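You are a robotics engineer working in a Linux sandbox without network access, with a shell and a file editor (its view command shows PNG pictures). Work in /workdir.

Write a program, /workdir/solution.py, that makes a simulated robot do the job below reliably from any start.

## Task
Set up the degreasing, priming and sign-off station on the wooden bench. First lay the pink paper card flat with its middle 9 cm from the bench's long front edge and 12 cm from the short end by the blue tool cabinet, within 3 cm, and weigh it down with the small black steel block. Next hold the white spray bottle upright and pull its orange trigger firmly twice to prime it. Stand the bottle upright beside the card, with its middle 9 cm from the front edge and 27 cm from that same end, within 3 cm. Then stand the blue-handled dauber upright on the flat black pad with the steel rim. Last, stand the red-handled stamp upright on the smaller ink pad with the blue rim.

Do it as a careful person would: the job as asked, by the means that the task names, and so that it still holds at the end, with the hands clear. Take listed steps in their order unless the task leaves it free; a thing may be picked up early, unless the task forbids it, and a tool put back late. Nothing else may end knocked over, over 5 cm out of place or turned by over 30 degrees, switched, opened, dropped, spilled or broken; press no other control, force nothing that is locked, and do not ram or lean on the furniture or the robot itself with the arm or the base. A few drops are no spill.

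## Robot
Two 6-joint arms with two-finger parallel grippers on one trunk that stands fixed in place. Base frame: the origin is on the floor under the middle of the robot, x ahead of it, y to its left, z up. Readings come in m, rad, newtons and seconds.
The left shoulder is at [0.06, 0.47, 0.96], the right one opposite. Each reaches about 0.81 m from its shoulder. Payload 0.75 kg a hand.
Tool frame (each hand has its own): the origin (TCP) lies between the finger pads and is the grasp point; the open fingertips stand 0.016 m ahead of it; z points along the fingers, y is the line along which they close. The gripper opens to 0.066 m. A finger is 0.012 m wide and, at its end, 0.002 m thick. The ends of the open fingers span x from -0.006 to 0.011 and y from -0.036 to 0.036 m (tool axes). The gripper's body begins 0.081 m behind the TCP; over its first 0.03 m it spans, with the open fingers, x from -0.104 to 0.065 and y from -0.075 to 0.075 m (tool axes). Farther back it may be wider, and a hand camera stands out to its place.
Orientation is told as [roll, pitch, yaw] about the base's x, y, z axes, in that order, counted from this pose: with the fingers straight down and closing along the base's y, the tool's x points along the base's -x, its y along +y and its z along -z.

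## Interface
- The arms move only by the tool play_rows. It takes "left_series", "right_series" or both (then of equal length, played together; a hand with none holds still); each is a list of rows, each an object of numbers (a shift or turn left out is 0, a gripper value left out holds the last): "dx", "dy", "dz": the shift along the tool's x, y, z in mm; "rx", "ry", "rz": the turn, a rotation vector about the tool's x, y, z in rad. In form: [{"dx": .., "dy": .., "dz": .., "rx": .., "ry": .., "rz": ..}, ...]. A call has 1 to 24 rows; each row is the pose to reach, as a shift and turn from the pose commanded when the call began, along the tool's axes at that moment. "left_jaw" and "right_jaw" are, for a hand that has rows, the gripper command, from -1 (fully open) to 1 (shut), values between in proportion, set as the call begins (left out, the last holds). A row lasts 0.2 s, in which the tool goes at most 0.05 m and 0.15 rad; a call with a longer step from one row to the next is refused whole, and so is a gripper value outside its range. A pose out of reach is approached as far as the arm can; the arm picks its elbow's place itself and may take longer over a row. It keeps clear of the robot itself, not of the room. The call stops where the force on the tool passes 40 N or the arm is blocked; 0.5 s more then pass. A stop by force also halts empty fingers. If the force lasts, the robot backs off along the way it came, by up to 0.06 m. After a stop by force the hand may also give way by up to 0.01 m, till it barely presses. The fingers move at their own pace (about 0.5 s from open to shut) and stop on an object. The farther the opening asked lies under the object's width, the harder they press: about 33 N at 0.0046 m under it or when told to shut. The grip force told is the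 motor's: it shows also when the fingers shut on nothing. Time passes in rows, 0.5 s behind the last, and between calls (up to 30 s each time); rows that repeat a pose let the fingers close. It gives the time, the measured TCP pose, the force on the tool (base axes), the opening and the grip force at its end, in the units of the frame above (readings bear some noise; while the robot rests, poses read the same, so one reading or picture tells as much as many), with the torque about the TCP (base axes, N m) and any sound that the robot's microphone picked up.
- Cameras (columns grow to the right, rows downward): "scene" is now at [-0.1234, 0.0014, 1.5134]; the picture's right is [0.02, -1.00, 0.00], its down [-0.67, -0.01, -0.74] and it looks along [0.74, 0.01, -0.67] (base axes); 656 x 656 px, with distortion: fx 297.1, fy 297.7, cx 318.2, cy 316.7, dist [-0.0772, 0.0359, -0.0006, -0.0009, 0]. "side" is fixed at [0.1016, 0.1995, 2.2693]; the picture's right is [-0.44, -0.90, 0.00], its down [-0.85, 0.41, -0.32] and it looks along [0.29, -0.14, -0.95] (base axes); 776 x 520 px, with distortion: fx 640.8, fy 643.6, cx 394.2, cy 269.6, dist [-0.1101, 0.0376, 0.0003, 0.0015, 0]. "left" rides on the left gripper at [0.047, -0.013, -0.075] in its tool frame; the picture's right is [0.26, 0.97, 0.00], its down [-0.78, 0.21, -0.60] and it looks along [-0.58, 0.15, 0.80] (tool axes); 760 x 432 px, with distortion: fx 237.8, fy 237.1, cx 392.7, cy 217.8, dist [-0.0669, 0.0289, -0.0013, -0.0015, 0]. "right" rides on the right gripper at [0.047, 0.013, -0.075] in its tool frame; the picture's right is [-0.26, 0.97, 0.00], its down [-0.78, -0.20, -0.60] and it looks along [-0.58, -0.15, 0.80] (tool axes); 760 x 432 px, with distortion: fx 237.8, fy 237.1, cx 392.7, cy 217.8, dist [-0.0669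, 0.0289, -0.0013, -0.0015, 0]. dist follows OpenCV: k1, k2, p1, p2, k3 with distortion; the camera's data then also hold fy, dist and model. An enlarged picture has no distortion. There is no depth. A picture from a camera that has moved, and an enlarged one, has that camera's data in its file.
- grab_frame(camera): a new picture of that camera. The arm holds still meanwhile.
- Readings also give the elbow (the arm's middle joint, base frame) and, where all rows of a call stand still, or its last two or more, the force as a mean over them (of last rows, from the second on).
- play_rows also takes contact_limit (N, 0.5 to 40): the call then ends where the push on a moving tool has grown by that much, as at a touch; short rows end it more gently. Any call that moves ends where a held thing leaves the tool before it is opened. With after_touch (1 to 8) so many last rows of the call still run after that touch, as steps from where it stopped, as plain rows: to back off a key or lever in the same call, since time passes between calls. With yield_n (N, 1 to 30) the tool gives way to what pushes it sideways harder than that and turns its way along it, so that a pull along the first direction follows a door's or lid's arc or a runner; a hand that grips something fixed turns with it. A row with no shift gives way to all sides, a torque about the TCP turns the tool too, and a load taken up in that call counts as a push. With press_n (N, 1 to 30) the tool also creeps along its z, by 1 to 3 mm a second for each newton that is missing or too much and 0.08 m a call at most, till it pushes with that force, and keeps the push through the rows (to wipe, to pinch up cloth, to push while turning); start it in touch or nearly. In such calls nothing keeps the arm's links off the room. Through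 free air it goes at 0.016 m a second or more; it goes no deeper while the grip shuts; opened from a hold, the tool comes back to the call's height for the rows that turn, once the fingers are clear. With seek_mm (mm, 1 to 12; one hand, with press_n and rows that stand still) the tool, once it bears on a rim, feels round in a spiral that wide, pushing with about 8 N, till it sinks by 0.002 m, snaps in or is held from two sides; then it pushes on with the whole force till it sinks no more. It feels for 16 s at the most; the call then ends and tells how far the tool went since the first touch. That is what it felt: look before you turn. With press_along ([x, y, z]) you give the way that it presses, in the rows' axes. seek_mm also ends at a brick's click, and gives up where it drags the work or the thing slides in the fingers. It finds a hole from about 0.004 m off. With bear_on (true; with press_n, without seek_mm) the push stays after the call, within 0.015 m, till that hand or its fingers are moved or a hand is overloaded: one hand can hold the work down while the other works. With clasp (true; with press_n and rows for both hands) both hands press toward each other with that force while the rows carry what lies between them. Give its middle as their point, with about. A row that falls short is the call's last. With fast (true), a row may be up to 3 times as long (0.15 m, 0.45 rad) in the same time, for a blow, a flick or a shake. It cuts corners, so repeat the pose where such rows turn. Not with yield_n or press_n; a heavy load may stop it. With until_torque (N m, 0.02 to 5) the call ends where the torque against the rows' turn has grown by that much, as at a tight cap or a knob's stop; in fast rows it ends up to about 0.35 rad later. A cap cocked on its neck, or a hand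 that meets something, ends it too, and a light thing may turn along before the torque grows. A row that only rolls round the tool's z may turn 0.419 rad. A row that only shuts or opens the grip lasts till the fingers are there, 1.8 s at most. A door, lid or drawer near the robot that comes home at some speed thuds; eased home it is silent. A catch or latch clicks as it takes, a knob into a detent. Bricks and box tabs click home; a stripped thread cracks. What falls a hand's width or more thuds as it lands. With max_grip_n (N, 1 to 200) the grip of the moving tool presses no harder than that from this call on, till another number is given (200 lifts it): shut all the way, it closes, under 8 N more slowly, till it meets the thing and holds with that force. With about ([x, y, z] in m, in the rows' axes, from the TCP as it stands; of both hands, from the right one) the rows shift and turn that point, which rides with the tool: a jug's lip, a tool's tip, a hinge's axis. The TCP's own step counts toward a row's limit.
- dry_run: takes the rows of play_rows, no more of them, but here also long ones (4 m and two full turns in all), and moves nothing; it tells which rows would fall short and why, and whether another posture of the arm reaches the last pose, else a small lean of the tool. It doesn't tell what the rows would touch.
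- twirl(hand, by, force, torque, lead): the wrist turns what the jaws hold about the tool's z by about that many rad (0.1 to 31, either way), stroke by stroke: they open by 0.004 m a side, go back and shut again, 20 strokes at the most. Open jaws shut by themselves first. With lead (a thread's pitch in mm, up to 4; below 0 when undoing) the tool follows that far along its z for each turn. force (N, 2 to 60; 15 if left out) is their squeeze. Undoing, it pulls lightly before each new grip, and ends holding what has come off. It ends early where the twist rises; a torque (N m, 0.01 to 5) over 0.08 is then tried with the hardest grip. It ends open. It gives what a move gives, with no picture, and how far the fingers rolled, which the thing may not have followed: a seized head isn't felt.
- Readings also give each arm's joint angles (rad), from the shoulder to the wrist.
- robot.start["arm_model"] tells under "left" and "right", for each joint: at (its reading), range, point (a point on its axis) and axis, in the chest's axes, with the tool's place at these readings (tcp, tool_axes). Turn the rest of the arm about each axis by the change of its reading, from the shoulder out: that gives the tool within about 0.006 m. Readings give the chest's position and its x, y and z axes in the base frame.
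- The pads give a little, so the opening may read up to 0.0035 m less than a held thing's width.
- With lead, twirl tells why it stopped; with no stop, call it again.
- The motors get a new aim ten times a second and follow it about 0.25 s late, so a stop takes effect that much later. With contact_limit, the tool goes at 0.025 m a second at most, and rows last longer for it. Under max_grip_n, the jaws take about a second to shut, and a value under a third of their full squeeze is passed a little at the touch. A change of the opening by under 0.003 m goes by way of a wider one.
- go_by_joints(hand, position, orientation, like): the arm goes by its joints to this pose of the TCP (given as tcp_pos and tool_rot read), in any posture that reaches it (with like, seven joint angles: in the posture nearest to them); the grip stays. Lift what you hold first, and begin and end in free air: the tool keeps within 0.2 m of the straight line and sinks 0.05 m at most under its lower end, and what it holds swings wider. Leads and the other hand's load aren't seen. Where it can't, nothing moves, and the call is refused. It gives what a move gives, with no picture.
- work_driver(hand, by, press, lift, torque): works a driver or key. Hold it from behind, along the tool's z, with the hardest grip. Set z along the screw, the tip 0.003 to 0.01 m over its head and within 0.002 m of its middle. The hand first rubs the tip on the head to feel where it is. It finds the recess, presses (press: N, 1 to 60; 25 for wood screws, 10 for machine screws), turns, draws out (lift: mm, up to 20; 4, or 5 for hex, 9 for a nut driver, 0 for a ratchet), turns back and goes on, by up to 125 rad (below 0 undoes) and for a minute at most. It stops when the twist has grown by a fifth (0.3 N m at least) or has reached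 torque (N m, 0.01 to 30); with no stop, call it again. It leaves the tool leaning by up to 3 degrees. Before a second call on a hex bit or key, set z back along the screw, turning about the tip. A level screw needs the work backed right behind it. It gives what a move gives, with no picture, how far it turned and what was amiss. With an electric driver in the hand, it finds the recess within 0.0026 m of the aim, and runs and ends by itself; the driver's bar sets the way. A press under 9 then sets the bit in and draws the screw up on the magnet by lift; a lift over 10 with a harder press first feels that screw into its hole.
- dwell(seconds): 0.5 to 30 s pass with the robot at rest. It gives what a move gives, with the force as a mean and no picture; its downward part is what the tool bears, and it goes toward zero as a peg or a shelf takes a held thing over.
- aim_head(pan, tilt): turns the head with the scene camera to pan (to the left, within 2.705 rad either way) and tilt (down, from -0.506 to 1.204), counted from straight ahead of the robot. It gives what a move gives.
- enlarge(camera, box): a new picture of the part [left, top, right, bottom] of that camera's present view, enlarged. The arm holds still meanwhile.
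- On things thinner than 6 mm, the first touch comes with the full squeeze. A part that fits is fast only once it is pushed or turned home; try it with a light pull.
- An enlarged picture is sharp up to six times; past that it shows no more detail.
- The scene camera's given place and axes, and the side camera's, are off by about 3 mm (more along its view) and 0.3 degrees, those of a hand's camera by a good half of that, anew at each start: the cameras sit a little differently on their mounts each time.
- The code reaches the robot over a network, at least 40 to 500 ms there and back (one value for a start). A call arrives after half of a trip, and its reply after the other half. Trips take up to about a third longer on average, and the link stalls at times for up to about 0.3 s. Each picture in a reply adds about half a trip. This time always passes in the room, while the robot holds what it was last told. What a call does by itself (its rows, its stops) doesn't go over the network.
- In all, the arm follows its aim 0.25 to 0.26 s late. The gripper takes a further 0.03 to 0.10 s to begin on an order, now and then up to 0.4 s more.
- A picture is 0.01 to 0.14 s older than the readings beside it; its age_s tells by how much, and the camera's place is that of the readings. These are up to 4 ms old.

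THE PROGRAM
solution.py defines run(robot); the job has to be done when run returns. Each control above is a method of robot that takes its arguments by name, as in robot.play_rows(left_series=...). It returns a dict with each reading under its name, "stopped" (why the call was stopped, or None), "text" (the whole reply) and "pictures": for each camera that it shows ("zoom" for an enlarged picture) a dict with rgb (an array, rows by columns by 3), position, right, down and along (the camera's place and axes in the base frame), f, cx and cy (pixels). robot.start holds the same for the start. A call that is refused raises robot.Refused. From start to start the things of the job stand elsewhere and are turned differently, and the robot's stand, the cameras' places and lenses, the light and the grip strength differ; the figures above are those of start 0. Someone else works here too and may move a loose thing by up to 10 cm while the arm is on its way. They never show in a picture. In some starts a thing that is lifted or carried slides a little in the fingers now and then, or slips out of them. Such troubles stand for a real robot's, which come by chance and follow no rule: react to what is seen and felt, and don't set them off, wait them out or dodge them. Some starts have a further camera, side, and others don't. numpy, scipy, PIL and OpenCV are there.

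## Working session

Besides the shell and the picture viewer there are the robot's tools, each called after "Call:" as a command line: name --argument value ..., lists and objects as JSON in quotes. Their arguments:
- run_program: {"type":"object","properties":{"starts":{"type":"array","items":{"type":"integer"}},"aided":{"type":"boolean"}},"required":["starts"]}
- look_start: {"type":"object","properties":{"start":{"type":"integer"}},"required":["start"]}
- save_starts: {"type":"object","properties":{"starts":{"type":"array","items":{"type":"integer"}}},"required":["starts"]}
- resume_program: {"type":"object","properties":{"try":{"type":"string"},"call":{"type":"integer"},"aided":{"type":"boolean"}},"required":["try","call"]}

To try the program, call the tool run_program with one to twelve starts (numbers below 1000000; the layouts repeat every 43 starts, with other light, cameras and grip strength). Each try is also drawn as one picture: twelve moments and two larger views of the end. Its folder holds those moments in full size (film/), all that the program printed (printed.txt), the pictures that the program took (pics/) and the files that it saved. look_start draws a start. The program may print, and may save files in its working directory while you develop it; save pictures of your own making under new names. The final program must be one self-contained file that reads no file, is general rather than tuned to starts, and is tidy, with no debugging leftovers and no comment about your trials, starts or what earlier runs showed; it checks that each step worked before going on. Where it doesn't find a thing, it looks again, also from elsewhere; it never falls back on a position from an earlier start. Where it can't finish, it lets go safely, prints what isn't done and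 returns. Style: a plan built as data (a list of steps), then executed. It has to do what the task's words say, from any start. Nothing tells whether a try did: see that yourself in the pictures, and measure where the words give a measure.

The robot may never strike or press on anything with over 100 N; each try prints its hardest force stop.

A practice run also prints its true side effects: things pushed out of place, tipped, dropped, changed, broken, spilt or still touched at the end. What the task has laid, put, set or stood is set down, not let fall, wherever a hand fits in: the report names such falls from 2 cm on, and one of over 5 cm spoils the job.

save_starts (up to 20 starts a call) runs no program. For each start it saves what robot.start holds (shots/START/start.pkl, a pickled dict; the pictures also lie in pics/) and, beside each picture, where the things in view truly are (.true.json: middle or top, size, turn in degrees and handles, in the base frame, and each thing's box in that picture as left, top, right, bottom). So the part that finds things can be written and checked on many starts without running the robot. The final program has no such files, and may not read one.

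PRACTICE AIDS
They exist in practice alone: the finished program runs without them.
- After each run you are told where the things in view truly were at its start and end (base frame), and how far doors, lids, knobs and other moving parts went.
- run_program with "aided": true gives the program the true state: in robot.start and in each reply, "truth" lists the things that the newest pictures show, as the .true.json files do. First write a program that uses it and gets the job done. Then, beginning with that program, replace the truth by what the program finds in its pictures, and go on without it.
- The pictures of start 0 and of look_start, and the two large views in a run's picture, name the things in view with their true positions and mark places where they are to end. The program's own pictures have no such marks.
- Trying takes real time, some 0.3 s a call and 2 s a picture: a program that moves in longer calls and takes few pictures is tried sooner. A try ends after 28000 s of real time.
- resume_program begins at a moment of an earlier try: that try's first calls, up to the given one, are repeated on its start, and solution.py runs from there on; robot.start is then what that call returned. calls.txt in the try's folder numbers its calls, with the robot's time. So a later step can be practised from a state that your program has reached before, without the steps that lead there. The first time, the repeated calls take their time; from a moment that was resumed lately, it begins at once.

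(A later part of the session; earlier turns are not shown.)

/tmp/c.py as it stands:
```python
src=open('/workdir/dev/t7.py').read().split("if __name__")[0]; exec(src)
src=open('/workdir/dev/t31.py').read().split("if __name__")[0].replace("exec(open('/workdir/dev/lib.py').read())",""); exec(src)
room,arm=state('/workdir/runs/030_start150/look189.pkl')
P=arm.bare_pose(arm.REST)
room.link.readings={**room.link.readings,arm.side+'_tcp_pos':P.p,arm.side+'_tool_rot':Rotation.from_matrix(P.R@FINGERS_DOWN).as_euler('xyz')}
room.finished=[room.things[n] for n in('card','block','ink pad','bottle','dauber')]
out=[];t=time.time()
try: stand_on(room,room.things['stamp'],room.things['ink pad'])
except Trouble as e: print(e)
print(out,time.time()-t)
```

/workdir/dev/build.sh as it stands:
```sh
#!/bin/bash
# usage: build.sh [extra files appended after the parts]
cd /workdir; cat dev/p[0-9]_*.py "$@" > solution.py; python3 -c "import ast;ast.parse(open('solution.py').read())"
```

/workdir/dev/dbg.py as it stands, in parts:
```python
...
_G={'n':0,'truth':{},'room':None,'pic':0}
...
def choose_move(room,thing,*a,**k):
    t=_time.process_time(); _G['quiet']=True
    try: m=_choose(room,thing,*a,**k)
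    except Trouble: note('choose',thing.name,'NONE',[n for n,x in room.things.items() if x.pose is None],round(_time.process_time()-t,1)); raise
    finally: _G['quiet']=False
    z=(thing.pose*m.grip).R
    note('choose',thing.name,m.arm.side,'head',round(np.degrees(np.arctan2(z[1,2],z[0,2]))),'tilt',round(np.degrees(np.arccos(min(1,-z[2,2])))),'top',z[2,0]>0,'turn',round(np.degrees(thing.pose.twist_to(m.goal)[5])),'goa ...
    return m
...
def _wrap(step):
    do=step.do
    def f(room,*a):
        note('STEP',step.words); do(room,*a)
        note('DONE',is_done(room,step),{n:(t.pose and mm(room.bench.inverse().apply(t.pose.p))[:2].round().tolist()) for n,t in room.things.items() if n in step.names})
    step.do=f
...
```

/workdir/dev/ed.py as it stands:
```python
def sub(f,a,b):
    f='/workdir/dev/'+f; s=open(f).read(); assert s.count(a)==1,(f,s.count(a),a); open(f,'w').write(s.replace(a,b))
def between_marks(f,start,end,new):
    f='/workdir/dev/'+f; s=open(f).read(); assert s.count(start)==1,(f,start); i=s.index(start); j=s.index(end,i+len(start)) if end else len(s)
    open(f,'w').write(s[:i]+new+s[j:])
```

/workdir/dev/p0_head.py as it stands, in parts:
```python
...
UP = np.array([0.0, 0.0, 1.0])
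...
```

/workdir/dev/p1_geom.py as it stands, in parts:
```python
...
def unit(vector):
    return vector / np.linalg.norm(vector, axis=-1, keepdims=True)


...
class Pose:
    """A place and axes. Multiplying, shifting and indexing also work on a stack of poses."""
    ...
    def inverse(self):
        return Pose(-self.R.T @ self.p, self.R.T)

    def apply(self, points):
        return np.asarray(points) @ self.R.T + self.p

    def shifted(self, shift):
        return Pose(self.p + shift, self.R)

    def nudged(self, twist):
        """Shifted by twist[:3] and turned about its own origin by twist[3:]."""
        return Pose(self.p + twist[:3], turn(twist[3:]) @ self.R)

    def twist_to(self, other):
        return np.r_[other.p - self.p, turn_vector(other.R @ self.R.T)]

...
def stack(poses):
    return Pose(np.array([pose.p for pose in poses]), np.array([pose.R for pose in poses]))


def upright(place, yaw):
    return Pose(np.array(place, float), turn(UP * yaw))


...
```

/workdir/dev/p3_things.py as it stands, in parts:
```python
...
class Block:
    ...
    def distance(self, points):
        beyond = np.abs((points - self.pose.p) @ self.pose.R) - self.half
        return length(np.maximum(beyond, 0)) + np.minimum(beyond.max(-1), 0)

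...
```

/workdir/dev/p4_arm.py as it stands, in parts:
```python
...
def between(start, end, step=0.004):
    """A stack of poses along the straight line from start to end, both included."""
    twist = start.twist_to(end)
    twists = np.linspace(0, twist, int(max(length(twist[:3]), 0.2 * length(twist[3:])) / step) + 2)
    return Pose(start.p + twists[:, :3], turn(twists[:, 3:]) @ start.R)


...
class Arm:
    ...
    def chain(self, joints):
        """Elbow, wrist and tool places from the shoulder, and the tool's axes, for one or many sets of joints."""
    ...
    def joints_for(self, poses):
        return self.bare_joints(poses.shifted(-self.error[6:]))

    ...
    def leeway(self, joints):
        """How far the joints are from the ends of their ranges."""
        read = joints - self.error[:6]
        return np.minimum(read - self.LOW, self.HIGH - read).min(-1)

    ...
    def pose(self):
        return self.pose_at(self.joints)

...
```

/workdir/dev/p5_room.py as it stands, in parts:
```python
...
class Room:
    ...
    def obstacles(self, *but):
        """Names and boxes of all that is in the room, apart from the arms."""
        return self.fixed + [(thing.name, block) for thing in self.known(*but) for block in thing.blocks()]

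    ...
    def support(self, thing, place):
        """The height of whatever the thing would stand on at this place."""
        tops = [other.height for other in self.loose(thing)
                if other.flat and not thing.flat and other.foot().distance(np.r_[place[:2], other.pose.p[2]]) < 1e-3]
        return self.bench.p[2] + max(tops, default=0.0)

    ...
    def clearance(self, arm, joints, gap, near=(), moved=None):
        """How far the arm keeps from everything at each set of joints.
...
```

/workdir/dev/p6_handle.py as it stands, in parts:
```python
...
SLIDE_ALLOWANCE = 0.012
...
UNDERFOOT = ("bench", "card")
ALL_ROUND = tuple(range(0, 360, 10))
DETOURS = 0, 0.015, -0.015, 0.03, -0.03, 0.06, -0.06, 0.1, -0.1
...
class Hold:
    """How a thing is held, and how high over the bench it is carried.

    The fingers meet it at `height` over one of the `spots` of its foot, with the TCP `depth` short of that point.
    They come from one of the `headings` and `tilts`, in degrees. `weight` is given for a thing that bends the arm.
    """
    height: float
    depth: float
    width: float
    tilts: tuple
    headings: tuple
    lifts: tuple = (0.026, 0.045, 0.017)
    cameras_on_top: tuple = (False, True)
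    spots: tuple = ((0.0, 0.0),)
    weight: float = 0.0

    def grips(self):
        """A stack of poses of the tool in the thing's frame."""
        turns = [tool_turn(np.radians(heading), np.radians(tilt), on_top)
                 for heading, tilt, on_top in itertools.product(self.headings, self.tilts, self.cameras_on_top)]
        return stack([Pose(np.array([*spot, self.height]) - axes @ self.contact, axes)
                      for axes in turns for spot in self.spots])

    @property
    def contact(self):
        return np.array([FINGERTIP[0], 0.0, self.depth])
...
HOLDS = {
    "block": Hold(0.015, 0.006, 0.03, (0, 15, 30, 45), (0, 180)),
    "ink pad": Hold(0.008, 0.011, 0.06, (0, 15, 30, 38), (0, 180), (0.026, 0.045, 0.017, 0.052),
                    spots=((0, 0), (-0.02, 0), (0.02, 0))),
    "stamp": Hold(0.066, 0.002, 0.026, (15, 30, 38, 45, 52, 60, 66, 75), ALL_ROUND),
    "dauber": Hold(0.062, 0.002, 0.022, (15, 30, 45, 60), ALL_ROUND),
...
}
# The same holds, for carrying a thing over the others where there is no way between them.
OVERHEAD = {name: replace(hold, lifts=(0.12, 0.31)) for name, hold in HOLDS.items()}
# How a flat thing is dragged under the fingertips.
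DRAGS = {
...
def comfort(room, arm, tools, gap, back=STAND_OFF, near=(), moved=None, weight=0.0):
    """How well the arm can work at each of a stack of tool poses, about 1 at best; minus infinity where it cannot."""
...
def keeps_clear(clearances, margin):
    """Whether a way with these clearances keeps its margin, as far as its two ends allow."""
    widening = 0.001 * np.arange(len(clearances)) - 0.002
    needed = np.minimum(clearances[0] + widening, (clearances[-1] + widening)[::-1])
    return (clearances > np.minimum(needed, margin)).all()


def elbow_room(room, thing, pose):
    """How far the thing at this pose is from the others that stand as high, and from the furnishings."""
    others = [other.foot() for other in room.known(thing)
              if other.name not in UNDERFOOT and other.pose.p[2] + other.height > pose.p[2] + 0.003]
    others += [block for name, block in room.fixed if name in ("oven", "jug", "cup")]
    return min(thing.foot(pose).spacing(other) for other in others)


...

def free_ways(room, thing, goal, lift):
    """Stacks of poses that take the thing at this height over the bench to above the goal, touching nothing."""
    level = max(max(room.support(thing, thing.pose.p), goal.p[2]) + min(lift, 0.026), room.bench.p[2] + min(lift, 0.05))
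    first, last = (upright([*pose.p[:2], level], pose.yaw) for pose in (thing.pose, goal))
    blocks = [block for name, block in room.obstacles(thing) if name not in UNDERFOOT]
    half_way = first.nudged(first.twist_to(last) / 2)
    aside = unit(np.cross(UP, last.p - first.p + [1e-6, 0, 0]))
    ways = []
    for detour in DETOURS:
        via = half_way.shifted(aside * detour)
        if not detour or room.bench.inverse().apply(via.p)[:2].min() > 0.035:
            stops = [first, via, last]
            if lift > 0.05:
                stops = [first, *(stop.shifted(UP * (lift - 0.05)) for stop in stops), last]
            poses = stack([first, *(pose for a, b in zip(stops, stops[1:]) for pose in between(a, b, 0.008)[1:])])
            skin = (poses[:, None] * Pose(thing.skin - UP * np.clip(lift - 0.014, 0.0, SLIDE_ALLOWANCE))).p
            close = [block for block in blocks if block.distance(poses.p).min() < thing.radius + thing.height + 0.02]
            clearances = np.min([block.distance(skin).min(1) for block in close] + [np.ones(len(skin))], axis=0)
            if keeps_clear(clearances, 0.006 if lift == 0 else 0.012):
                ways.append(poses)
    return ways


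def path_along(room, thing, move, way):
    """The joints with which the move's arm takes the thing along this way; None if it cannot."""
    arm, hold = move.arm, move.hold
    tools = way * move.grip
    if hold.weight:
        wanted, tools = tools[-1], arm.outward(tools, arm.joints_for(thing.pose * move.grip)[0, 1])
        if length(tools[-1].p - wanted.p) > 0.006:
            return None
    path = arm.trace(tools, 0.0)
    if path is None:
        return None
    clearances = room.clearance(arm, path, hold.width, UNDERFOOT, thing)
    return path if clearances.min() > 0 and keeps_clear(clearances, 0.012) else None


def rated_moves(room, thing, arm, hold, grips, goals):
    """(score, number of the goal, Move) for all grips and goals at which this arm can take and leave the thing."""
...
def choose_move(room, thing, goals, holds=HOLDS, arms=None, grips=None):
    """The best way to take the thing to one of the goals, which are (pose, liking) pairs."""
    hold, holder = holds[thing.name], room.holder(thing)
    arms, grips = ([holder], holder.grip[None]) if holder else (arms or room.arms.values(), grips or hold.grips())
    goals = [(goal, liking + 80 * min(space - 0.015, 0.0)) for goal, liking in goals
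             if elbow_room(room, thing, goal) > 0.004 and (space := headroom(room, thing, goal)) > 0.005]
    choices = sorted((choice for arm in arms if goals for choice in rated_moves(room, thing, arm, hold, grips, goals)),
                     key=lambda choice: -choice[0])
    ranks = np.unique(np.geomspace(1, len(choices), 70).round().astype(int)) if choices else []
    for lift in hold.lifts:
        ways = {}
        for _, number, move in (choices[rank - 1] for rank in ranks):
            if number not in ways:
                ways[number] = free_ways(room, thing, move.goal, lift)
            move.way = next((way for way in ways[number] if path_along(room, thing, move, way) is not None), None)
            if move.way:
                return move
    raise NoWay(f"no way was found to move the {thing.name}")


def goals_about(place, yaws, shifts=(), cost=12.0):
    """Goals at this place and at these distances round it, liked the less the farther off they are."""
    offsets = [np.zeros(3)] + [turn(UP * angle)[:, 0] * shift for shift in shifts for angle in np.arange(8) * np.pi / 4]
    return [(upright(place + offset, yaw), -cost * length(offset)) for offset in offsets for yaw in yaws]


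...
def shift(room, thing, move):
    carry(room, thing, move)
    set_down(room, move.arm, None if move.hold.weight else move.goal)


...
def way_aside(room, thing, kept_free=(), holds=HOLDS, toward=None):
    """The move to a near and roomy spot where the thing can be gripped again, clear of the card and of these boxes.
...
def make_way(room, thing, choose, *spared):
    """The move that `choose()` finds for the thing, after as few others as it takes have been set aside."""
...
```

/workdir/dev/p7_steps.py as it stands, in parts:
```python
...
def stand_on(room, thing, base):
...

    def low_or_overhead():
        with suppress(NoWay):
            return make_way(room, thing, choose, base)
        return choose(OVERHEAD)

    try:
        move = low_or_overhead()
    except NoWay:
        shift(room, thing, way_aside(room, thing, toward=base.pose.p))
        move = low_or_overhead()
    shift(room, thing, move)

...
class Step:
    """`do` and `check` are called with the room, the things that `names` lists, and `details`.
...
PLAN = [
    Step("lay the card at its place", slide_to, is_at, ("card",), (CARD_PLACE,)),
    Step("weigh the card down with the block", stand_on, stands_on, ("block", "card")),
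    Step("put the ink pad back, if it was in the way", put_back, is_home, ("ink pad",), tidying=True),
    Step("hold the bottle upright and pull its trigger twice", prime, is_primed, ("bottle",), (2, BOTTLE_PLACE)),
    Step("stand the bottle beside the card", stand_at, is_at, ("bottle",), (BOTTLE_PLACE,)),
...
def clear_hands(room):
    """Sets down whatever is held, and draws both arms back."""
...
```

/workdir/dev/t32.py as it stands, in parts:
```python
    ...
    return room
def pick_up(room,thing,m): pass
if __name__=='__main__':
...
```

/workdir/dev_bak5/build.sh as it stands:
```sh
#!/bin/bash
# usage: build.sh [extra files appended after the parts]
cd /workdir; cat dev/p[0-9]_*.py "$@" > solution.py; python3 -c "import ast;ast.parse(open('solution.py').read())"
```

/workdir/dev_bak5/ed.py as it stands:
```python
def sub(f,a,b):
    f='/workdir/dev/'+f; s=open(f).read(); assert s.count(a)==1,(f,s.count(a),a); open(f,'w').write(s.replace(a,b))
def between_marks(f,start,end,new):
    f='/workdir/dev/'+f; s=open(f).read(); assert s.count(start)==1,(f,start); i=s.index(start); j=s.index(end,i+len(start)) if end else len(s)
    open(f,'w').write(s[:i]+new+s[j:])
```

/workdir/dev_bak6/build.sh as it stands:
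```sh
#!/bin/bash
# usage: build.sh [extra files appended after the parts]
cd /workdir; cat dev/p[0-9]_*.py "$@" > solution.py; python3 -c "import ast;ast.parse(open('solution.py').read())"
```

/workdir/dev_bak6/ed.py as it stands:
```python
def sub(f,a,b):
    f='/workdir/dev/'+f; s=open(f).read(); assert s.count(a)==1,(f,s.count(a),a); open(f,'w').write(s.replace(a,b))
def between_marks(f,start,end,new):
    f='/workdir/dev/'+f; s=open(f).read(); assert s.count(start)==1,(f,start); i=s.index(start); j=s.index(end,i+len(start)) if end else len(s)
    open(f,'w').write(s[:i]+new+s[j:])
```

Call:
run_program --starts '[150]' --aided true

```text
start 150: the program ran to its end; ended at 349 s after 201 calls; force stops 0; side effects: none; picture: runs/031_start150/film.png
truly, at the start (base frame, m): index card middle [0.47, -0.07, 0.901], turned 180.0 degrees; fitting bench top top [0.73, 0.85, 0.9], turned -90.0 degrees; setting block middle [0.449, -0.323, 0.912], turned 167.0 degrees; spray bottle middle [0.43, 0.047, 1.035], turned 90.0 degrees; spray bottle trigger middle [0.43, 0.011, 1.125], turned to -0.0 degrees (shut 0.0, open 20.0); primer dauber middle [0.425, 0.345, 0.942], turned 118.0 degrees; primer pad middle [0.512, 0.32, 0.909], turned 90.0 degrees; rubber stamp middle [0.601, -0.203, 0.939], turned 109.0 degrees; ink pad middle [0.458, -0.245, 0.907], turned -172.0 degrees
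truly, at the end (base frame, m): index card middle [0.474, -0.213, 0.901], turned 178.0 degrees; fitting bench top top [0.73, 0.85, 0.9], turned -90.0 degrees; setting block middle [0.476, -0.194, 0.915], turned 179.0 degrees; spray bottle middle [0.474, -0.068, 1.035], turned 101.0 degrees; spray bottle trigger middle [0.481, -0.104, 1.125], turned to -0.0 degrees (shut 0.0, open 20.0); primer dauber middle [0.51, 0.315, 0.961], turned 92.0 degrees; primer pad middle [0.512, 0.32, 0.909], turned 90.0 degrees; rubber stamp middle [0.462, -0.285, 0.953], turned 168.0 degrees; ink pad middle [0.46, -0.285, 0.907], turned 178.0 degrees; plastic cup middle [0.5, 0.56, 0.95], turned 180.0 degrees; kitchen scale tare button middle [0.464, 0.725, 0.919], slid to -0.0 (shut 0.0, open 0.002); adhesive nozzle middle [0.64, 0.505, 0.93], turned 180.0 degrees; kitchen scale middle [0.55, 0.78, 0.909], turned -90.0 degrees
truly, parts that move: spray bottle trigger turns from 0 (shut) to 20 (open) degrees: -0 at the start, -0 to 20 on the way, -0 at the end; kitchen scale tare button slides from 0 (shut) to 2 (open) mm: -0 at the start, -0 to -0 on the way, -0 at the end; warming oven heat dial turns from 0 (shut) to 270 (open) degrees: -0 at the start, -0 to -0 on the way, -0 at the end; warming oven door turns from 0 (shut) to 110 (open) degrees: 0 at the start, 0 to 0 on the way, 0 at the end; right fitting bench drawer slides from 0 (shut) to 465 (open) mm: 0 at the start, 0 to 0 on the way, 0 at the end
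All steps are done.
```

```bash
cd /workdir; grep -E "STEP|DONE|choose|TROUBLE|search|gone" runs/031_start150/trace.txt | cut -c1-200
```

```text
[7] STEP lay the card at its place
[7] choose card NONE [] 0.0
[7] choose card NONE ['stamp'] 0.0
[7] choose card right head 110 tilt 30 top False turn 0 goal [ 90. 137.   0.] lift 0.0 0.3
[7] choose ink pad right head 7 tilt 38 top True turn -29 goal [220.  60.   0.] lift 26.0 0.2
[32] choose card right head 110 tilt 30 top False turn 0 goal [ 90. 137.   0.] lift 0.0 0.4
[48] DONE True {'card': [90.0, 137.0]}
[48] STEP weigh the card down with the block
[48] choose block right head -14 tilt 30 top True turn 12 goal [ 90.2 153.1   1. ] lift 26.0 0.5
[68] DONE True {'card': [90.0, 137.0], 'block': [92.0, 154.0]}
[68] STEP put the ink pad back, if it was in the way
[68] choose ink pad NONE [] 0.1
[68] choose ink pad right head -21 tilt 15 top True turn 19 goal [73.8 62.4  0. ] lift 26.0 0.3
[68] choose stamp right head 10 tilt 38 top True turn 0 goal [220. 180.   0.] lift 26.0 0.6
[86] choose ink pad right head -21 tilt 30 top True turn 19 goal [73.8 62.4  0. ] lift 26.0 0.3
[109] DONE True {'ink pad': [76.0, 62.0]}
[109] STEP hold the bottle upright and pull its trigger twice
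[109] choose bottle left head -88 tilt 90 top True turn 10 goal [ 89.7 278.    0. ] lift 24.0 0.4
[147] DONE True {'bottle': [86.0, 279.0]}
[147] STEP stand the bottle beside the card
[151] DONE True {'bottle': [88.0, 284.0]}
[151] STEP stand the dauber on the primer pad
[151] choose dauber left head 58 tilt 45 top True turn -28 goal [125.8 669.5  19. ] lift 26.0 1.0
[172] DONE True {'dauber': [128.0, 667.0], 'primer pad': [126.0, 670.0]}
[172] STEP stand the stamp on the ink pad
[172] choose stamp right head 41 tilt 45 top True turn 57 goal [76.  61.9 13. ] lift 26.0 2.4
[196] DONE True {'stamp': [77.0, 64.0], 'ink pad': [76.0, 62.0]}
```

```bash
cd /workdir; cat > dev/x7.py <<'EOF'

def _away(room, stamp):
    place = room.bench.apply([0.18, 0.36, 0])
    shift(room, stamp, choose_move(room, stamp, goals_about(place, stamp.pose.yaw + np.array([-.5, 0, .5]), (0.01, 0.02))))
    _G['away'] = True
_st = Step("test: stamp away", _away, lambda room, stamp: _G.get('away', False), ("stamp",)); _wrap(_st)
PLAN.insert(3, _st)
EOF
bash dev/build.sh dev/dbg.py dev/x7.py
```

```text
(no output)
```

Call:
run_program --starts '[150]' --aided true

```text
start 150: the program ran to its end; ended at 560 s after 299 calls; force stops 0; side effects: none; picture: runs/032_start150/film.png
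truly, at the start (base frame, m): index card middle [0.47, -0.07, 0.901], turned 180.0 degrees; fitting bench top top [0.73, 0.85, 0.9], turned -90.0 degrees; setting block middle [0.449, -0.323, 0.912], turned 167.0 degrees; spray bottle middle [0.43, 0.047, 1.035], turned 90.0 degrees; spray bottle trigger middle [0.43, 0.011, 1.125], turned to -0.0 degrees (shut 0.0, open 20.0); primer dauber middle [0.425, 0.345, 0.942], turned 118.0 degrees; primer pad middle [0.512, 0.32, 0.909], turned 90.0 degrees; rubber stamp middle [0.601, -0.203, 0.939], turned 109.0 degrees; ink pad middle [0.458, -0.245, 0.907], turned -172.0 degrees
truly, at the end (base frame, m): index card middle [0.475, -0.217, 0.901], turned 178.0 degrees; fitting bench top top [0.73, 0.85, 0.9], turned -90.0 degrees; setting block middle [0.479, -0.2, 0.915], turned 179.0 degrees; spray bottle middle [0.474, -0.083, 1.035], turned 84.0 degrees; spray bottle trigger middle [0.471, -0.12, 1.125], turned to -0.0 degrees (shut 0.0, open 20.0); primer dauber middle [0.51, 0.317, 0.961], turned 91.0 degrees; primer pad middle [0.512, 0.32, 0.909], turned 90.0 degrees; rubber stamp middle [0.446, 0.051, 0.939], turned 152.0 degrees; ink pad middle [0.462, -0.283, 0.908], turned 177.0 degrees; plastic cup middle [0.5, 0.56, 0.95], turned 180.0 degrees; kitchen scale tare button middle [0.464, 0.725, 0.919], slid to -0.0 (shut 0.0, open 0.002); adhesive nozzle middle [0.64, 0.505, 0.93], turned 180.0 degrees; kitchen scale middle [0.55, 0.78, 0.909], turned -90.0 degrees
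truly, parts that move: spray bottle trigger turns from 0 (shut) to 20 (open) degrees: -0 at the start, -0 to 20 on the way, -0 at the end; kitchen scale tare button slides from 0 (shut) to 2 (open) mm: -0 at the start, -0 to -0 on the way, -0 at the end; warming oven heat dial turns from 0 (shut) to 270 (open) degrees: -0 at the start, -0 to -0 on the way, -0 at the end; warming oven door turns from 0 (shut) to 110 (open) degrees: 0 at the start, 0 to 0 on the way, 0 at the end; right fitting bench drawer slides from 0 (shut) to 465 (open) mm: 0 at the start, 0 to 0 on the way, 0 at the end
Setback: no way was found to move the stamp.
Setback: no way was found to move the stamp.
Setback: no way was found to move the stamp.
Setback: no way was found to move the stamp.
Stopping: there were too many setbacks.
Not done: stand the stamp on the ink pad.
```

```bash
cd /workdir; grep -E "STEP|DONE|choose|TROUBLE|search|gone" runs/032_start150/trace.txt | cut -c1-200 | tail -42
```

```text
[182] DONE True {'bottle': [89.0, 269.0]}
[182] STEP stand the dauber on the primer pad
[182] choose dauber left head 58 tilt 45 top True turn -28 goal [125.8 669.5  19. ] lift 26.0 0.9
[204] DONE True {'dauber': [128.0, 669.0], 'primer pad': [126.0, 670.0]}
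[204] STEP stand the stamp on the ink pad
[204] choose stamp NONE [] 0.4
[204] TROUBLE no way was found to move the stamp
[204] choose stamp NONE [] 0.4
[204] choose stamp NONE [] 0.1
[204] choose stamp NONE [] 0.1
[204] choose stamp left head -71 tilt 52 top True turn 0 goal [ 60. 400.   0.] lift 26.0 0.2
[225] choose stamp NONE [] 0.5
[225] TROUBLE no way was found to move the stamp
[225] choose stamp NONE [] 0.5
[230] STEP stand the stamp on the ink pad
[230] choose stamp NONE [] 2.7
[230] TROUBLE no way was found to move the stamp
[230] choose stamp NONE [] 4.0
[230] choose stamp NONE [] 1.2
[230] choose stamp left head 4 tilt 45 top True turn 0 goal [ 60. 400.   0.] lift 26.0 0.7
[249] choose stamp NONE [] 0.5
[249] TROUBLE no way was found to move the stamp
[249] choose stamp NONE [] 0.5
[255] STEP stand the stamp on the ink pad
[255] choose stamp NONE [] 2.9
[255] TROUBLE no way was found to move the stamp
[255] choose stamp NONE [] 3.9
[255] choose stamp NONE [] 1.1
[255] choose stamp left head -95 tilt 38 top True turn 0 goal [ 60. 400.   0.] lift 26.0 0.7
[275] choose stamp NONE [] 2.7
[275] TROUBLE no way was found to move the stamp
[275] choose stamp NONE [] 8.0
[280] STEP stand the stamp on the ink pad
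[280] choose stamp NONE [] 3.0
[280] TROUBLE no way was found to move the stamp
[280] choose stamp NONE [] 3.9
[280] choose stamp NONE [] 0.9
[280] choose stamp left head -83 tilt 52 top True turn 0 goal [ 60. 400.   0.] lift 26.0 0.8
[298] choose stamp NONE [] 0.9
[298] TROUBLE no way was found to move the stamp
[298] choose stamp NONE [] 0.6
[298] TROUBLE there were too many setbacks
```

```bash
cd /workdir; ls runs/032_start150/look20*; sed -i 's#030_start150/look189#032_start150/look204#' /tmp/c.py; cat > /tmp/d.py <<'EOF'
exec(open('/tmp/c.py').read().split("out=[];t=")[0])
th,base=room.things['stamp'],room.things['ink pad']; p0=th.pose
print({n:room.bench.inverse().apply(t.pose.p).round(3) for n,t in room.things.items()}, np.degrees(p0.yaw))
def choose(holds):
    middle, yaws = base.pose.apply(UP * base.height), base.pose.yaw + np.radians(ALL_ROUND)
    return choose_move(room,th,[(g,l) for g,l in goals_about(middle,yaws)],holds)
grips=HOLDS['stamp'].grips()
ys=np.arange(0.34,0.54,0.02); print('     ',*[f'{y*100:4.0f}' for y in ys])
for x in np.arange(0.14,0.03,-0.02):
    row=[]
    for y in ys:
        g=upright(room.bench.apply([x,y,0]),p0.yaw); th.pose=p0
        if elbow_room(room,th,g)<0.012: row.append('  . '); continue
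        c=comfort(room,room.arms['right'],g*grips,HOLDS['stamp'].opening,moved=th)
        s=f'{np.isfinite(c).sum():2d}'
        th.pose=g
        try: m=choose(OVERHEAD); s+='>'
        except NoWay: s+='-'
        row.append(s+' ')
    print(f'{x*100:5.0f}',*row,flush=True)
th.pose=upright(room.bench.apply([0.06,0.4,0]),p0.yaw)
arm=room.arms['right']; hold=OVERHEAD['stamp']
goals=goals_about(base.pose.apply(UP*base.height),base.pose.yaw+np.radians(ALL_ROUND))
ch=sorted(rated_moves(room,th,arm,hold,hold.grips(),goals),key=lambda c:-c[0]); print(len(ch))
for sc,n,m in ch[::max(1,len(ch)//12)]:
    ways=free_ways(room,th,m.goal,0.31); o=[]
    for w in ways[:3]:
        j=arm.joints_for(w*m.grip); cl=room.clearance(arm,j,hold.width,UNDERFOOT,th)
        o.append((round(arm.leeway(j).min(),2),int(arm.leeway(j).argmin()),round(np.abs(np.diff(j,axis=0)).max(),2),round(cl.min(),3),int(cl.argmin()),len(j)))
    z=(th.pose*m.grip).R
    print(round(sc,2),round(np.degrees(np.arctan2(z[1,2],z[0,2]))),round(np.degrees(np.arccos(-z[2,2]))),len(ways),o)
EOF
python3 /tmp/d.py
```

```text
runs/032_start150/look204.pkl
runs/032_start150/look208.pkl
{'card': array([0.092, 0.133, 0.   ]), 'bottle': array([0.089, 0.269, 0.   ]), 'stamp': array([0.18 , 0.352, 0.   ]), 'dauber': array([0.127, 0.669, 0.019]), 'ink pad': array([0.079, 0.064, 0.   ]), 'primer pad': array([0.126, 0.669, 0.   ]), 'block': array([0.094, 0.147, 0.001])} 138.7494832073176
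        34   36   38   40   42   44   46   48   50   52
   14  0-   0-   0-   0-   0-   0-   0-   0-   0-   0- 
   12   .   0-   0-   1-   0-   2-   2-   0-   0-   0- 
   10   .    .   5-   5-   3-   5-   7-   3-   1-   0- 
    8   .    .  12-  12-  12-  12-  13-   9-   5-   1- 
    6   .    .  27-  24-  23-  21-  17-  14-   9-   6- 
    4   .    .  41>  37-  32-  28-  27-  18-  16-  11- 
178
1.93 9 66 7 [(-0.3, 19, 0.18, 0.035, 110, 111), (-0.3, 19, 0.18, 0.035, 110, 111), (-0.3, 19, 0.18, 0.035, 110, 111)]
1.8 9 52 7 [(-0.3, 10, 0.2, 0.037, 26, 111), (-0.3, 10, 0.2, 0.037, 26, 111), (-0.3, 10, 0.2, 0.037, 26, 111)]
1.71 9 45 7 [(-0.3, 5, 0.19, 0.037, 25, 111), (-0.3, 5, 0.19, 0.037, 25, 111), (-0.3, 5, 0.19, 0.037, 25, 111)]
1.65 19 52 7 [(-0.3, 16, 0.17, 0.031, 0, 111), (-0.3, 16, 0.18, 0.031, 0, 111), (-0.3, 16, 0.16, 0.031, 0, 111)]
1.6 9 60 7 [(-0.3, 16, 0.24, 0.047, 0, 111), (-0.3, 16, 0.22, 0.047, 0, 111), (-0.3, 16, 0.23, 0.047, 0, 111)]
1.55 19 66 7 [(-0.3, 25, 0.14, 0.022, 98, 111), (-0.3, 25, 0.14, 0.022, 98, 111), (-0.3, 25, 0.14, 0.022, 98, 111)]
1.45 19 45 7 [(-0.3, 11, 0.16, 0.027, 6, 111), (-0.3, 11, 0.15, 0.027, 6, 111), (-0.3, 11, 0.15, 0.027, 6, 111)]
1.33 29 52 7 [(-0.3, 19, 0.22, 0.018, 0, 111), (-0.3, 19, 0.22, 0.018, 0, 111), (-0.3, 19, 0.22, 0.018, 0, 111)]
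1.27 19 38 7 [(-0.3, 5, 0.17, 0.019, 4, 111), (-0.3, 5, 0.17, 0.019, 4, 111), (-0.3, 5, 0.17, 0.019, 4, 111)]
1.12 9 38 7 [(-0.45, 77, 0.21, 0.017, 110, 111), (-0.45, 77, 0.21, 0.017, 110, 111), (-0.45, 77, 0.21, 0.017, 110, 111)]
0.8 19 30 7 [(-0.3, 0, 0.17, 0.015, 4, 111), (-0.3, 0, 0.17, 0.015, 4, 111), (-0.3, 0, 0.17, 0.015, 4, 111)]
0.76 19 38 7 [(-0.37, 77, 0.22, 0.02, 4, 111), (-0.37, 77, 0.22, 0.02, 4, 111), (-0.37, 77, 0.22, 0.02, 4, 111)]
0.71 19 38 7 [(-0.3, 4, 0.17, 0.02, 4, 111), (-0.3, 4, 0.17, 0.02, 4, 111), (-0.3, 4, 0.17, 0.02, 4, 111)]
```

```bash
cd /workdir; python3 - <<'EOF'
exec(open('/workdir/dev/ed.py').read())
sub('p6_handle.py','''# The same holds, for carrying a thing over the others where there is no way between them.
OVERHEAD = {name: replace(hold, lifts=(0.12, 0.31)) for name, hold in HOLDS.items()}
''','''# The same holds, for taking a thing round the others where there is no way between them.
ROUNDABOUT = {name: replace(hold, lanes=(0.02, 0.0, -0.02)) for name, hold in HOLDS.items()}
''')
sub('p6_handle.py','''    weight: float = 0.0

''','''    weight: float = 0.0
    lanes: tuple = ()

''')
sub('p6_handle.py','''    They come from one of the `headings` and `tilts`, in degrees. `weight` is given for a thing that bends the arm.
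''','''    They come from one of the `headings` and `tilts`, in degrees. `weight` is given for a thing that bends the arm.
    `lanes` are distances from the bench's front edge at which the thing may be carried along that edge.
''')
between_marks('p6_handle.py','def free_ways(','def path_along(','''def free_ways(room, thing, goal, lift, lanes=()):
    """Stacks of poses that take the thing at this height over the bench to above the goal, touching nothing."""
    level = max(max(room.support(thing, thing.pose.p), goal.p[2]) + min(lift, 0.026), room.bench.p[2] + lift)
    first, last = (upright([*pose.p[:2], level], pose.yaw) for pose in (thing.pose, goal))
    blocks = [block for name, block in room.obstacles(thing) if name not in UNDERFOOT]
    half_way, to_bench = first.nudged(first.twist_to(last) / 2), room.bench.inverse()
    aside = unit(np.cross(UP, last.p - first.p + [1e-6, 0, 0]))
    routes = [[half_way.shifted(aside * detour)] for detour in DETOURS
              if not detour or to_bench.apply(half_way.p + aside * detour)[:2].min() > 0.035]
    routes += [[Pose(room.bench.apply([lane, *to_bench.apply(end.p)[1:]]), half_way.R) for end in (first, last)]
               for lane in lanes]
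    ways = []
    for stops in routes:
        legs = (between(a, b, 0.008)[1:] for a, b in itertools.pairwise([first, *stops, last]))
        poses = stack([first, *itertools.chain(*legs)])
        skin = (poses[:, None] * Pose(thing.skin - UP * np.clip(lift - 0.014, 0.0, SLIDE_ALLOWANCE))).p
        close = [block for block in blocks if block.distance(poses.p).min() < thing.radius + thing.height + 0.02]
        clearances = np.min([block.distance(skin).min(1) for block in close] + [np.ones(len(skin))], axis=0)
        if keeps_clear(clearances, 0.006 if lift == 0 else 0.012):
            ways.append(poses)
    return ways


''')
sub('p6_handle.py','ways[number] = free_ways(room, thing, move.goal, lift)','ways[number] = free_ways(room, thing, move.goal, lift, hold.lanes)')
sub('p7_steps.py','''    def low_or_overhead():
        with suppress(NoWay):
            return make_way(room, thing, choose, base)
        return choose(OVERHEAD)

    try:
        move = low_or_overhead()
    except NoWay:
        shift(room, thing, way_aside(room, thing, toward=base.pose.p))
        move = low_or_overhead()
''','''    def choose_any_way():
        with suppress(NoWay):
            return make_way(room, thing, choose, base)
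        return choose(ROUNDABOUT)

    try:
        move = choose_any_way()
    except NoWay:
        shift(room, thing, way_aside(room, thing, toward=base.pose.p))
        move = choose_any_way()
''')
EOF
sed -i 's/OVERHEAD/ROUNDABOUT/g' /tmp/d.py; sed -i '/^th.pose=upright(room.bench.apply(\[0.06/,$d' /tmp/d.py; python3 /tmp/d.py; python3 /tmp/c.py; awk 'length>120' dev/p[0-9]_*.py; python3 --version
```

```text
{'card': array([0.092, 0.133, 0.   ]), 'bottle': array([0.089, 0.269, 0.   ]), 'stamp': array([0.18 , 0.352, 0.   ]), 'dauber': array([0.127, 0.669, 0.019]), 'ink pad': array([0.079, 0.064, 0.   ]), 'primer pad': array([0.126, 0.669, 0.   ]), 'block': array([0.094, 0.147, 0.001])} 138.7494832073176
        34   36   38   40   42   44   46   48   50   52
   14  0-   0-   0-   0-   0-   0-   0-   0-   0-   0- 
   12   .   0-   0-   1-   0-   2>   2-   0-   0-   0- 
   10   .    .   5>   5>   3>   5>   7>   3-   1-   0- 
    8   .    .  12>  12>  12>  12>  13>   9-   5-   1- 
    6   .    .  27>  24>  23>  21>  17>  14>   9>   6> 
    4   .    .  41>  37>  32>  28>  27>  18>  16>  11> 
['stam l h-71 t52T (60,400)', 'stam r h9 t52T (79,64) n62'] 9.897692441940308
Python 3.13.15
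```

```bash
cd /workdir; python3 - <<'EOF'
exec(open('/workdir/dev/ed.py').read())
sub('p6_handle.py','''        legs = (between(a, b, 0.008)[1:] for a, b in itertools.pairwise([first, *stops, last]))
''','''        legs = (between(a, b, 0.008)[1:] for a, b in zip([first, *stops], [*stops, last]))
''')
EOF
bash dev/build.sh dev/dbg.py dev/x7.py
```

```text
(no output)
```

Call:
run_program --starts '[150]' --aided true

```text
start 150: the program ran to its end; ended at 474 s after 262 calls; force stops 0; side effects: none; picture: runs/033_start150/film.png
truly, at the start (base frame, m): index card middle [0.47, -0.07, 0.901], turned 180.0 degrees; fitting bench top top [0.73, 0.85, 0.9], turned -90.0 degrees; setting block middle [0.449, -0.323, 0.912], turned 167.0 degrees; spray bottle middle [0.43, 0.047, 1.035], turned 90.0 degrees; spray bottle trigger middle [0.43, 0.011, 1.125], turned to -0.0 degrees (shut 0.0, open 20.0); primer dauber middle [0.425, 0.345, 0.942], turned 118.0 degrees; primer pad middle [0.512, 0.32, 0.909], turned 90.0 degrees; rubber stamp middle [0.601, -0.203, 0.939], turned 109.0 degrees; ink pad middle [0.458, -0.245, 0.907], turned -172.0 degrees
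truly, at the end (base frame, m): index card middle [0.474, -0.217, 0.901], turned 179.0 degrees; fitting bench top top [0.73, 0.85, 0.9], turned -90.0 degrees; setting block middle [0.477, -0.2, 0.915], turned 179.0 degrees; spray bottle middle [0.476, -0.082, 1.035], turned 85.0 degrees; spray bottle trigger middle [0.473, -0.119, 1.125], turned to -0.0 degrees (shut 0.0, open 20.0); primer dauber middle [0.51, 0.316, 0.961], turned 93.0 degrees; primer pad middle [0.512, 0.32, 0.909], turned 90.0 degrees; rubber stamp middle [0.465, -0.285, 0.954], turned 127.0 degrees; ink pad middle [0.462, -0.283, 0.908], turned 177.0 degrees; plastic cup middle [0.5, 0.56, 0.95], turned 180.0 degrees; kitchen scale tare button middle [0.464, 0.725, 0.919], slid to -0.0 (shut 0.0, open 0.002); adhesive nozzle middle [0.64, 0.505, 0.93], turned 180.0 degrees; kitchen scale middle [0.55, 0.78, 0.909], turned -90.0 degrees
truly, parts that move: spray bottle trigger turns from 0 (shut) to 20 (open) degrees: -0 at the start, -0 to 20 on the way, -0 at the end; kitchen scale tare button slides from 0 (shut) to 2 (open) mm: -0 at the start, -0 to -0 on the way, -0 at the end; warming oven heat dial turns from 0 (shut) to 270 (open) degrees: -0 at the start, -0 to -0 on the way, -0 at the end; warming oven door turns from 0 (shut) to 110 (open) degrees: 0 at the start, 0 to 0 on the way, 0 at the end; right fitting bench drawer slides from 0 (shut) to 465 (open) mm: 0 at the start, 0 to 0 on the way, 0 at the end
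Setback: no way was found to move the stamp.
All steps are done.
```

```bash
cd /workdir; grep -E "STEP|DONE|choose|TROUBLE|search|gone" runs/033_start150/trace.txt | cut -c1-200 | tail -16; tail -45 runs/033_start150/trace.txt | cut -c1-170
```

```text
[199] DONE True {'dauber': [128.0, 668.0], 'primer pad': [126.0, 670.0]}
[199] STEP stand the stamp on the ink pad
[199] choose stamp NONE [] 0.4
[199] TROUBLE no way was found to move the stamp
[199] choose stamp NONE [] 0.4
[199] choose stamp NONE [] 0.1
[199] choose stamp NONE [] 0.1
[199] choose stamp left head -70 tilt 52 top True turn 0 goal [ 60. 400.   0.] lift 26.0 0.2
[220] choose stamp NONE [] 0.6
[220] TROUBLE no way was found to move the stamp
[220] choose stamp NONE [] 0.6
[225] STEP stand the stamp on the ink pad
[225] choose stamp NONE [] 3.6
[225] TROUBLE no way was found to move the stamp
[225] choose stamp right head 4 tilt 52 top True turn -18 goal [79.4 63.5 13. ] lift 26.0 1.0
[256] DONE True {'stamp': [82.0, 62.0], 'ink pad': [79.0, 64.0]}
[236] play r 4  t 431.4 F [-1.0, 0.1, -9.5] gap 0.0263 32.8  
[236]    at [447.1  53.9 100.7] miss [-0.  -0.3 -2.7] [-0.4  0.4  0.3] dq [-2. -0.  5.  7. -3. -8.] lead [ -2. -39.  -6.  -4.   1.   5.]
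[237] look right  fix [-0.3  0.1  0.6] [ 0.1 -0.   0. ] err [-4. -3.  7. 12. -3. 29.  5.  2. -3.] cam 10.2 1.4
[237]   slid 0.0 z 36.9 true (37.0, 1, array([3.7, 1.8]))
[238] play r 4  t 434.7 F [-6.9, -26.2, -4.5] gap 0.0263 33.2  
[238]    at [386.9  55.  106.7] miss [0.2 0.4 3.4] [ 0.5 -0.8 -0. ] dq [  2.  -6.   8. -12.  -7.  12.] lead [  2.  10. -13.  -3.   8.   2.]
[239] look right  fix [-0.7 -0.5 -0.5] [-0.1  0.  -0.1] err [-3. -3.  7. 12. -0. 29.  5.  1. -4.] cam 10.2 1.4
[239]   slid 0.0 z 41.9 true (41.0, 1, array([4.4, 2.8]))
[240] play r 4  t 438.1 F [5.4, 21.7, -0.6] gap 0.0263 33.2  
[240]    at [385.2 -15.2 105.7] miss [-1.3  0.9  2.4] [ 0.3  0.3 -0.4] dq [  2.   1. -13.   9.  11.  -2.] lead [ -6. -36.  16. -11. -11.   4.]
[241] look right  fix [-0.5 -0.8  0. ] [-0.  0.  0.] err [-3. -5. 10. 12. -0. 30.  5.  1. -4.] cam 10.2 1.3
[241]   slid 0.0 z 41.4 true (41.0, 0, array([3.7, 2.1]))
[242] play r 4  t 441.5 F [5.9, 17.2, -0.6] gap 0.0263 33.1  
[242]    at [386.5 -86.8 102.9] miss [ 0.2 -0.1 -0.4] [ 0.3 -0.4  0.1] dq [ 1. -2.  7. -9. -6. 12.] lead [ -7. -30.   8.  -2.  -5.  -8.]
[243] look right  fix [-0.1 -0.4  0.2] [-0.   0.1 -0.1] err [-3. -5. 10. 13.  1. 30.  5.  1. -3.] cam 10.2 1.1
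[243]   slid 0.0 z 38.8 true (39.0, 0, array([4.1, 1.8]))
[244] play r 4  t 444.8 F [6.1, 15.3, -0.7] gap 0.0263 32.5  
[244]    at [ 386.2 -158.1  103.8] miss [ 0.  -0.7  0.4] [-0.1  0.1  0.4] dq [-2. -5.  4.  1. -6. -7.] lead [ -4. -21.   4.  -3.   1.  -1.]
[245] look right  fix [-0.1  0.   0.4] [ 0.1 -0.  -0. ] err [-3. -5.  9. 13.  1. 31.  5.  1. -3.] cam 10.2 1.0
[245]   slid 0.0 z 39.8 true (40.0, 0, array([3.4, 0.8]))
[246] play r 4  t 448.1 F [6.6, 12.5, -0.9] gap 0.0263 32.8  
[246]    at [ 386.  -229.   103.8] miss [-0.  -0.9  0.4] [-0.2  0.3 -0.2] dq [-2. -1. -3.  8.  4. -9.] lead [ -3. -16.   7. -11.  -4.  -1.]
[247] look right  fix [-0.  -0.9  0.7] [ 0.1 -0.  -0.1] err [-4. -6.  9. 13.  2. 32.  4.  1. -3.] cam 10.2 1.0
[247]   slid 0.0 z 40.1 true (40.0, 0, array([3. , 0.8]))
[248] play r 4  t 451.6 F [-8.3, -6.7, -0.9] gap 0.0263 33.1  
[248]    at [ 401.3 -283.7  102.2] miss [-0.4 -0.7 -1.2] [ 0.1 -0.2  0.5] dq [ -3.  -5.  11. -10. -13.   5.] lead [  0.  21. -20.  -1.   9.  -6.]
[249] look right  fix [0.8 0.4 0.4] [ 0.1 -0.1  0. ] err [-4. -6.  8. 13.  2. 32.  5.  0. -3.] cam 10.2 1.0
[249]   slid 0.0 z 38.3 true (38.0, 0, array([3.7, 0.7]))
[250] play r 4  t 454.7 F [-10.2, -8.8, -2.0] gap 0.0263 33.0  
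[250]    at [ 464.4 -282.4  100.2] miss [-0.9  0.5 -3.2] [ 0.   0.7 -0.2] dq [ 1.  6. -2. 13.  3. -5.] lead [ -1.  15. -18.  -4.  15.  -1.]
[251] look right  fix [ 0.4 -0.5 -0.4] [-0. -0. -0.] err [-5. -5.  7. 12.  1. 33.  5.  0. -3.] cam 10.2 1.0
[251]   slid 0.0 z 35.3 true (35.0, 1, array([3.3, 0.5]))
[252] play r 2  t 457.4 F [-0.1, 1.2, 5.6] gap 0.0263 32.9  
[252]    at [ 466.9 -282.8   92.9] miss [1.6 0.1 1.5] [ 0.1 -0.2 -0.2] dq [-2.  2. -7. -0.  3.  1.] lead [  5.  13.   5. -14.   4.   8.]
[253] play r 6  t 459.3 F [2.2, 1.9, 11.7] gap 0.0262 33.0  
[253]    at [ 467.3 -282.3   79.5] miss [2.  0.6 7.1] [-0.1 -1.   0.3] dq [  0.  -8.  -6. -13.   3.  -1.] lead [ 6. 22. 11. -1.  1.  9.]
[254] play r 1 {'right_jaw': -0.33} t 460.9 F [1.3, -0.7, 0.0] gap 0.0442 0.1  
[255] play r 6  t 463.1 F [10.7, 8.8, -1.3] gap 0.0442 0.1  
[255]    at [ 431.6 -274.9  108.4] miss [-0.7 -0.9  1.8] [0.2 0.1 0. ] dq [-2. -8.  0.  8. -1. -9.] lead [  9. -13.   4. -12.  13.   8.]
[256] look right  fix [-0.5  0.1 -0.1] [0. 0. 0.] err [-4. -6.  7. 12.  1. 33.  4.  0. -4.] cam 10.2 1.1
[256]   hand stamp seen (0.98, 0.46) moved [-0.5 -1.8] 3 true [5.2 0.3]
[256] DONE True {'stamp': [82.0, 62.0], 'ink pad': [79.0, 64.0]}
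[257] play r 14  t 469.2 F [2.0, 0.6, -8.4] gap 0.0442 0.1  
[258] play r 13  t 472.6 F [2.8, 1.3, -8.0] gap 0.0442 0.0  
[258]    at [ 274.6 -538.4  238.3] miss [-2.  -3.1 -2.7] [ 0.4  0.7 -0.4] dq [-22.   3.   5.   6.   5. -13.] lead [ 32. -15. -20. -24.  11.  34.]
```

```bash
cd /workdir; python3 - <<'EOF'
exec(open('/workdir/dev/ed.py').read())
sub('p7_steps.py','''        shift(room, thing, way_aside(room, thing, toward=base.pose.p))
        move = choose_any_way()
''','''        shift(room, thing, way_aside(room, thing, toward=base.pose.p))
        clear_hands(room)
        move = choose_any_way()
''')
EOF
sed -i 's/^def pick_up(room,thing,m): pass/def pick_up(room,thing,m): pass\ndef clear_hands(room): pass/' dev/t32.py
export OMP_NUM_THREADS=1 OPENBLAS_NUM_THREADS=1; (for k in 5 6; do python3 dev/t32.py $k 1; done > /tmp/s0.txt 2>&1 &) ; (for k in 7 8; do python3 dev/t32.py $k 1; done > /tmp/s1.txt 2>&1 &); sleep 570; grep -c ^ok /tmp/s0.txt /tmp/s1.txt; grep -v ^ok /tmp/s0.txt /tmp/s1.txt
```

```text
/tmp/s0.txt:84
/tmp/s1.txt:86
/tmp/s0.txt:BAD 16 5 12s card r h2 t30b (90,120) | bloc r h-11 t30T (86,121) | bott l h-92 t90T (90,278) | daub l h-57 t45T (66,558) | <ink pad to [176. 296.]> | stam r h53 t52T (220,180) | TROUBLE no way was found to move the stamp | stam r h51 t52T (220,180) | TROUBLE no way was found to move the stamp | NOT DONE stamp
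/tmp/s0.txt:BAD 17 5 7s card r h22 t30b (90,120) | bloc r h-4 t45T (92,120) | <bottle to [204. 412.]> | TROUBLE no way was found to move the bottle | TROUBLE no way was found to move the bottle | NOT DONE bottle | TROUBLE no way was found to move the bottle | TROUBLE no way was found to move the bottle | NOT DONE bottle | daub l h58 t45T (119,502) | stam r h53 t52T (232,238)
```

```bash
while pgrep -f t32.py >/dev/null; do sleep 5; done; sleep 3;  while pgrep -f t32.py >/dev/null; do sleep 5; done; grep -c ^ok /tmp/s0.txt /tmp/s1.txt; grep -v ^ok /tmp/s0.txt /tmp/s1.txt; echo; grep TROUBLE /tmp/s0.txt /tmp/s1.txt | grep -v BAD
```

```text
/tmp/s0.txt:84
/tmp/s1.txt:86
/tmp/s0.txt:BAD 16 5 12s card r h2 t30b (90,120) | bloc r h-11 t30T (86,121) | bott l h-92 t90T (90,278) | daub l h-57 t45T (66,558) | <ink pad to [176. 296.]> | stam r h53 t52T (220,180) | TROUBLE no way was found to move the stamp | stam r h51 t52T (220,180) | TROUBLE no way was found to move the stamp | NOT DONE stamp
/tmp/s0.txt:BAD 17 5 7s card r h22 t30b (90,120) | bloc r h-4 t45T (92,120) | <bottle to [204. 412.]> | TROUBLE no way was found to move the bottle | TROUBLE no way was found to move the bottle | NOT DONE bottle | TROUBLE no way was found to move the bottle | TROUBLE no way was found to move the bottle | NOT DONE bottle | daub l h58 t45T (119,502) | stam r h53 t52T (232,238)
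```

```bash
cd /workdir; bash dev/build.sh dev/dbg.py; awk 'length>120' dev/p[0-9]_*.py; df -h . | tail -1
```

```text
/dev/vda        252G  9.9G   72G  13% /
```

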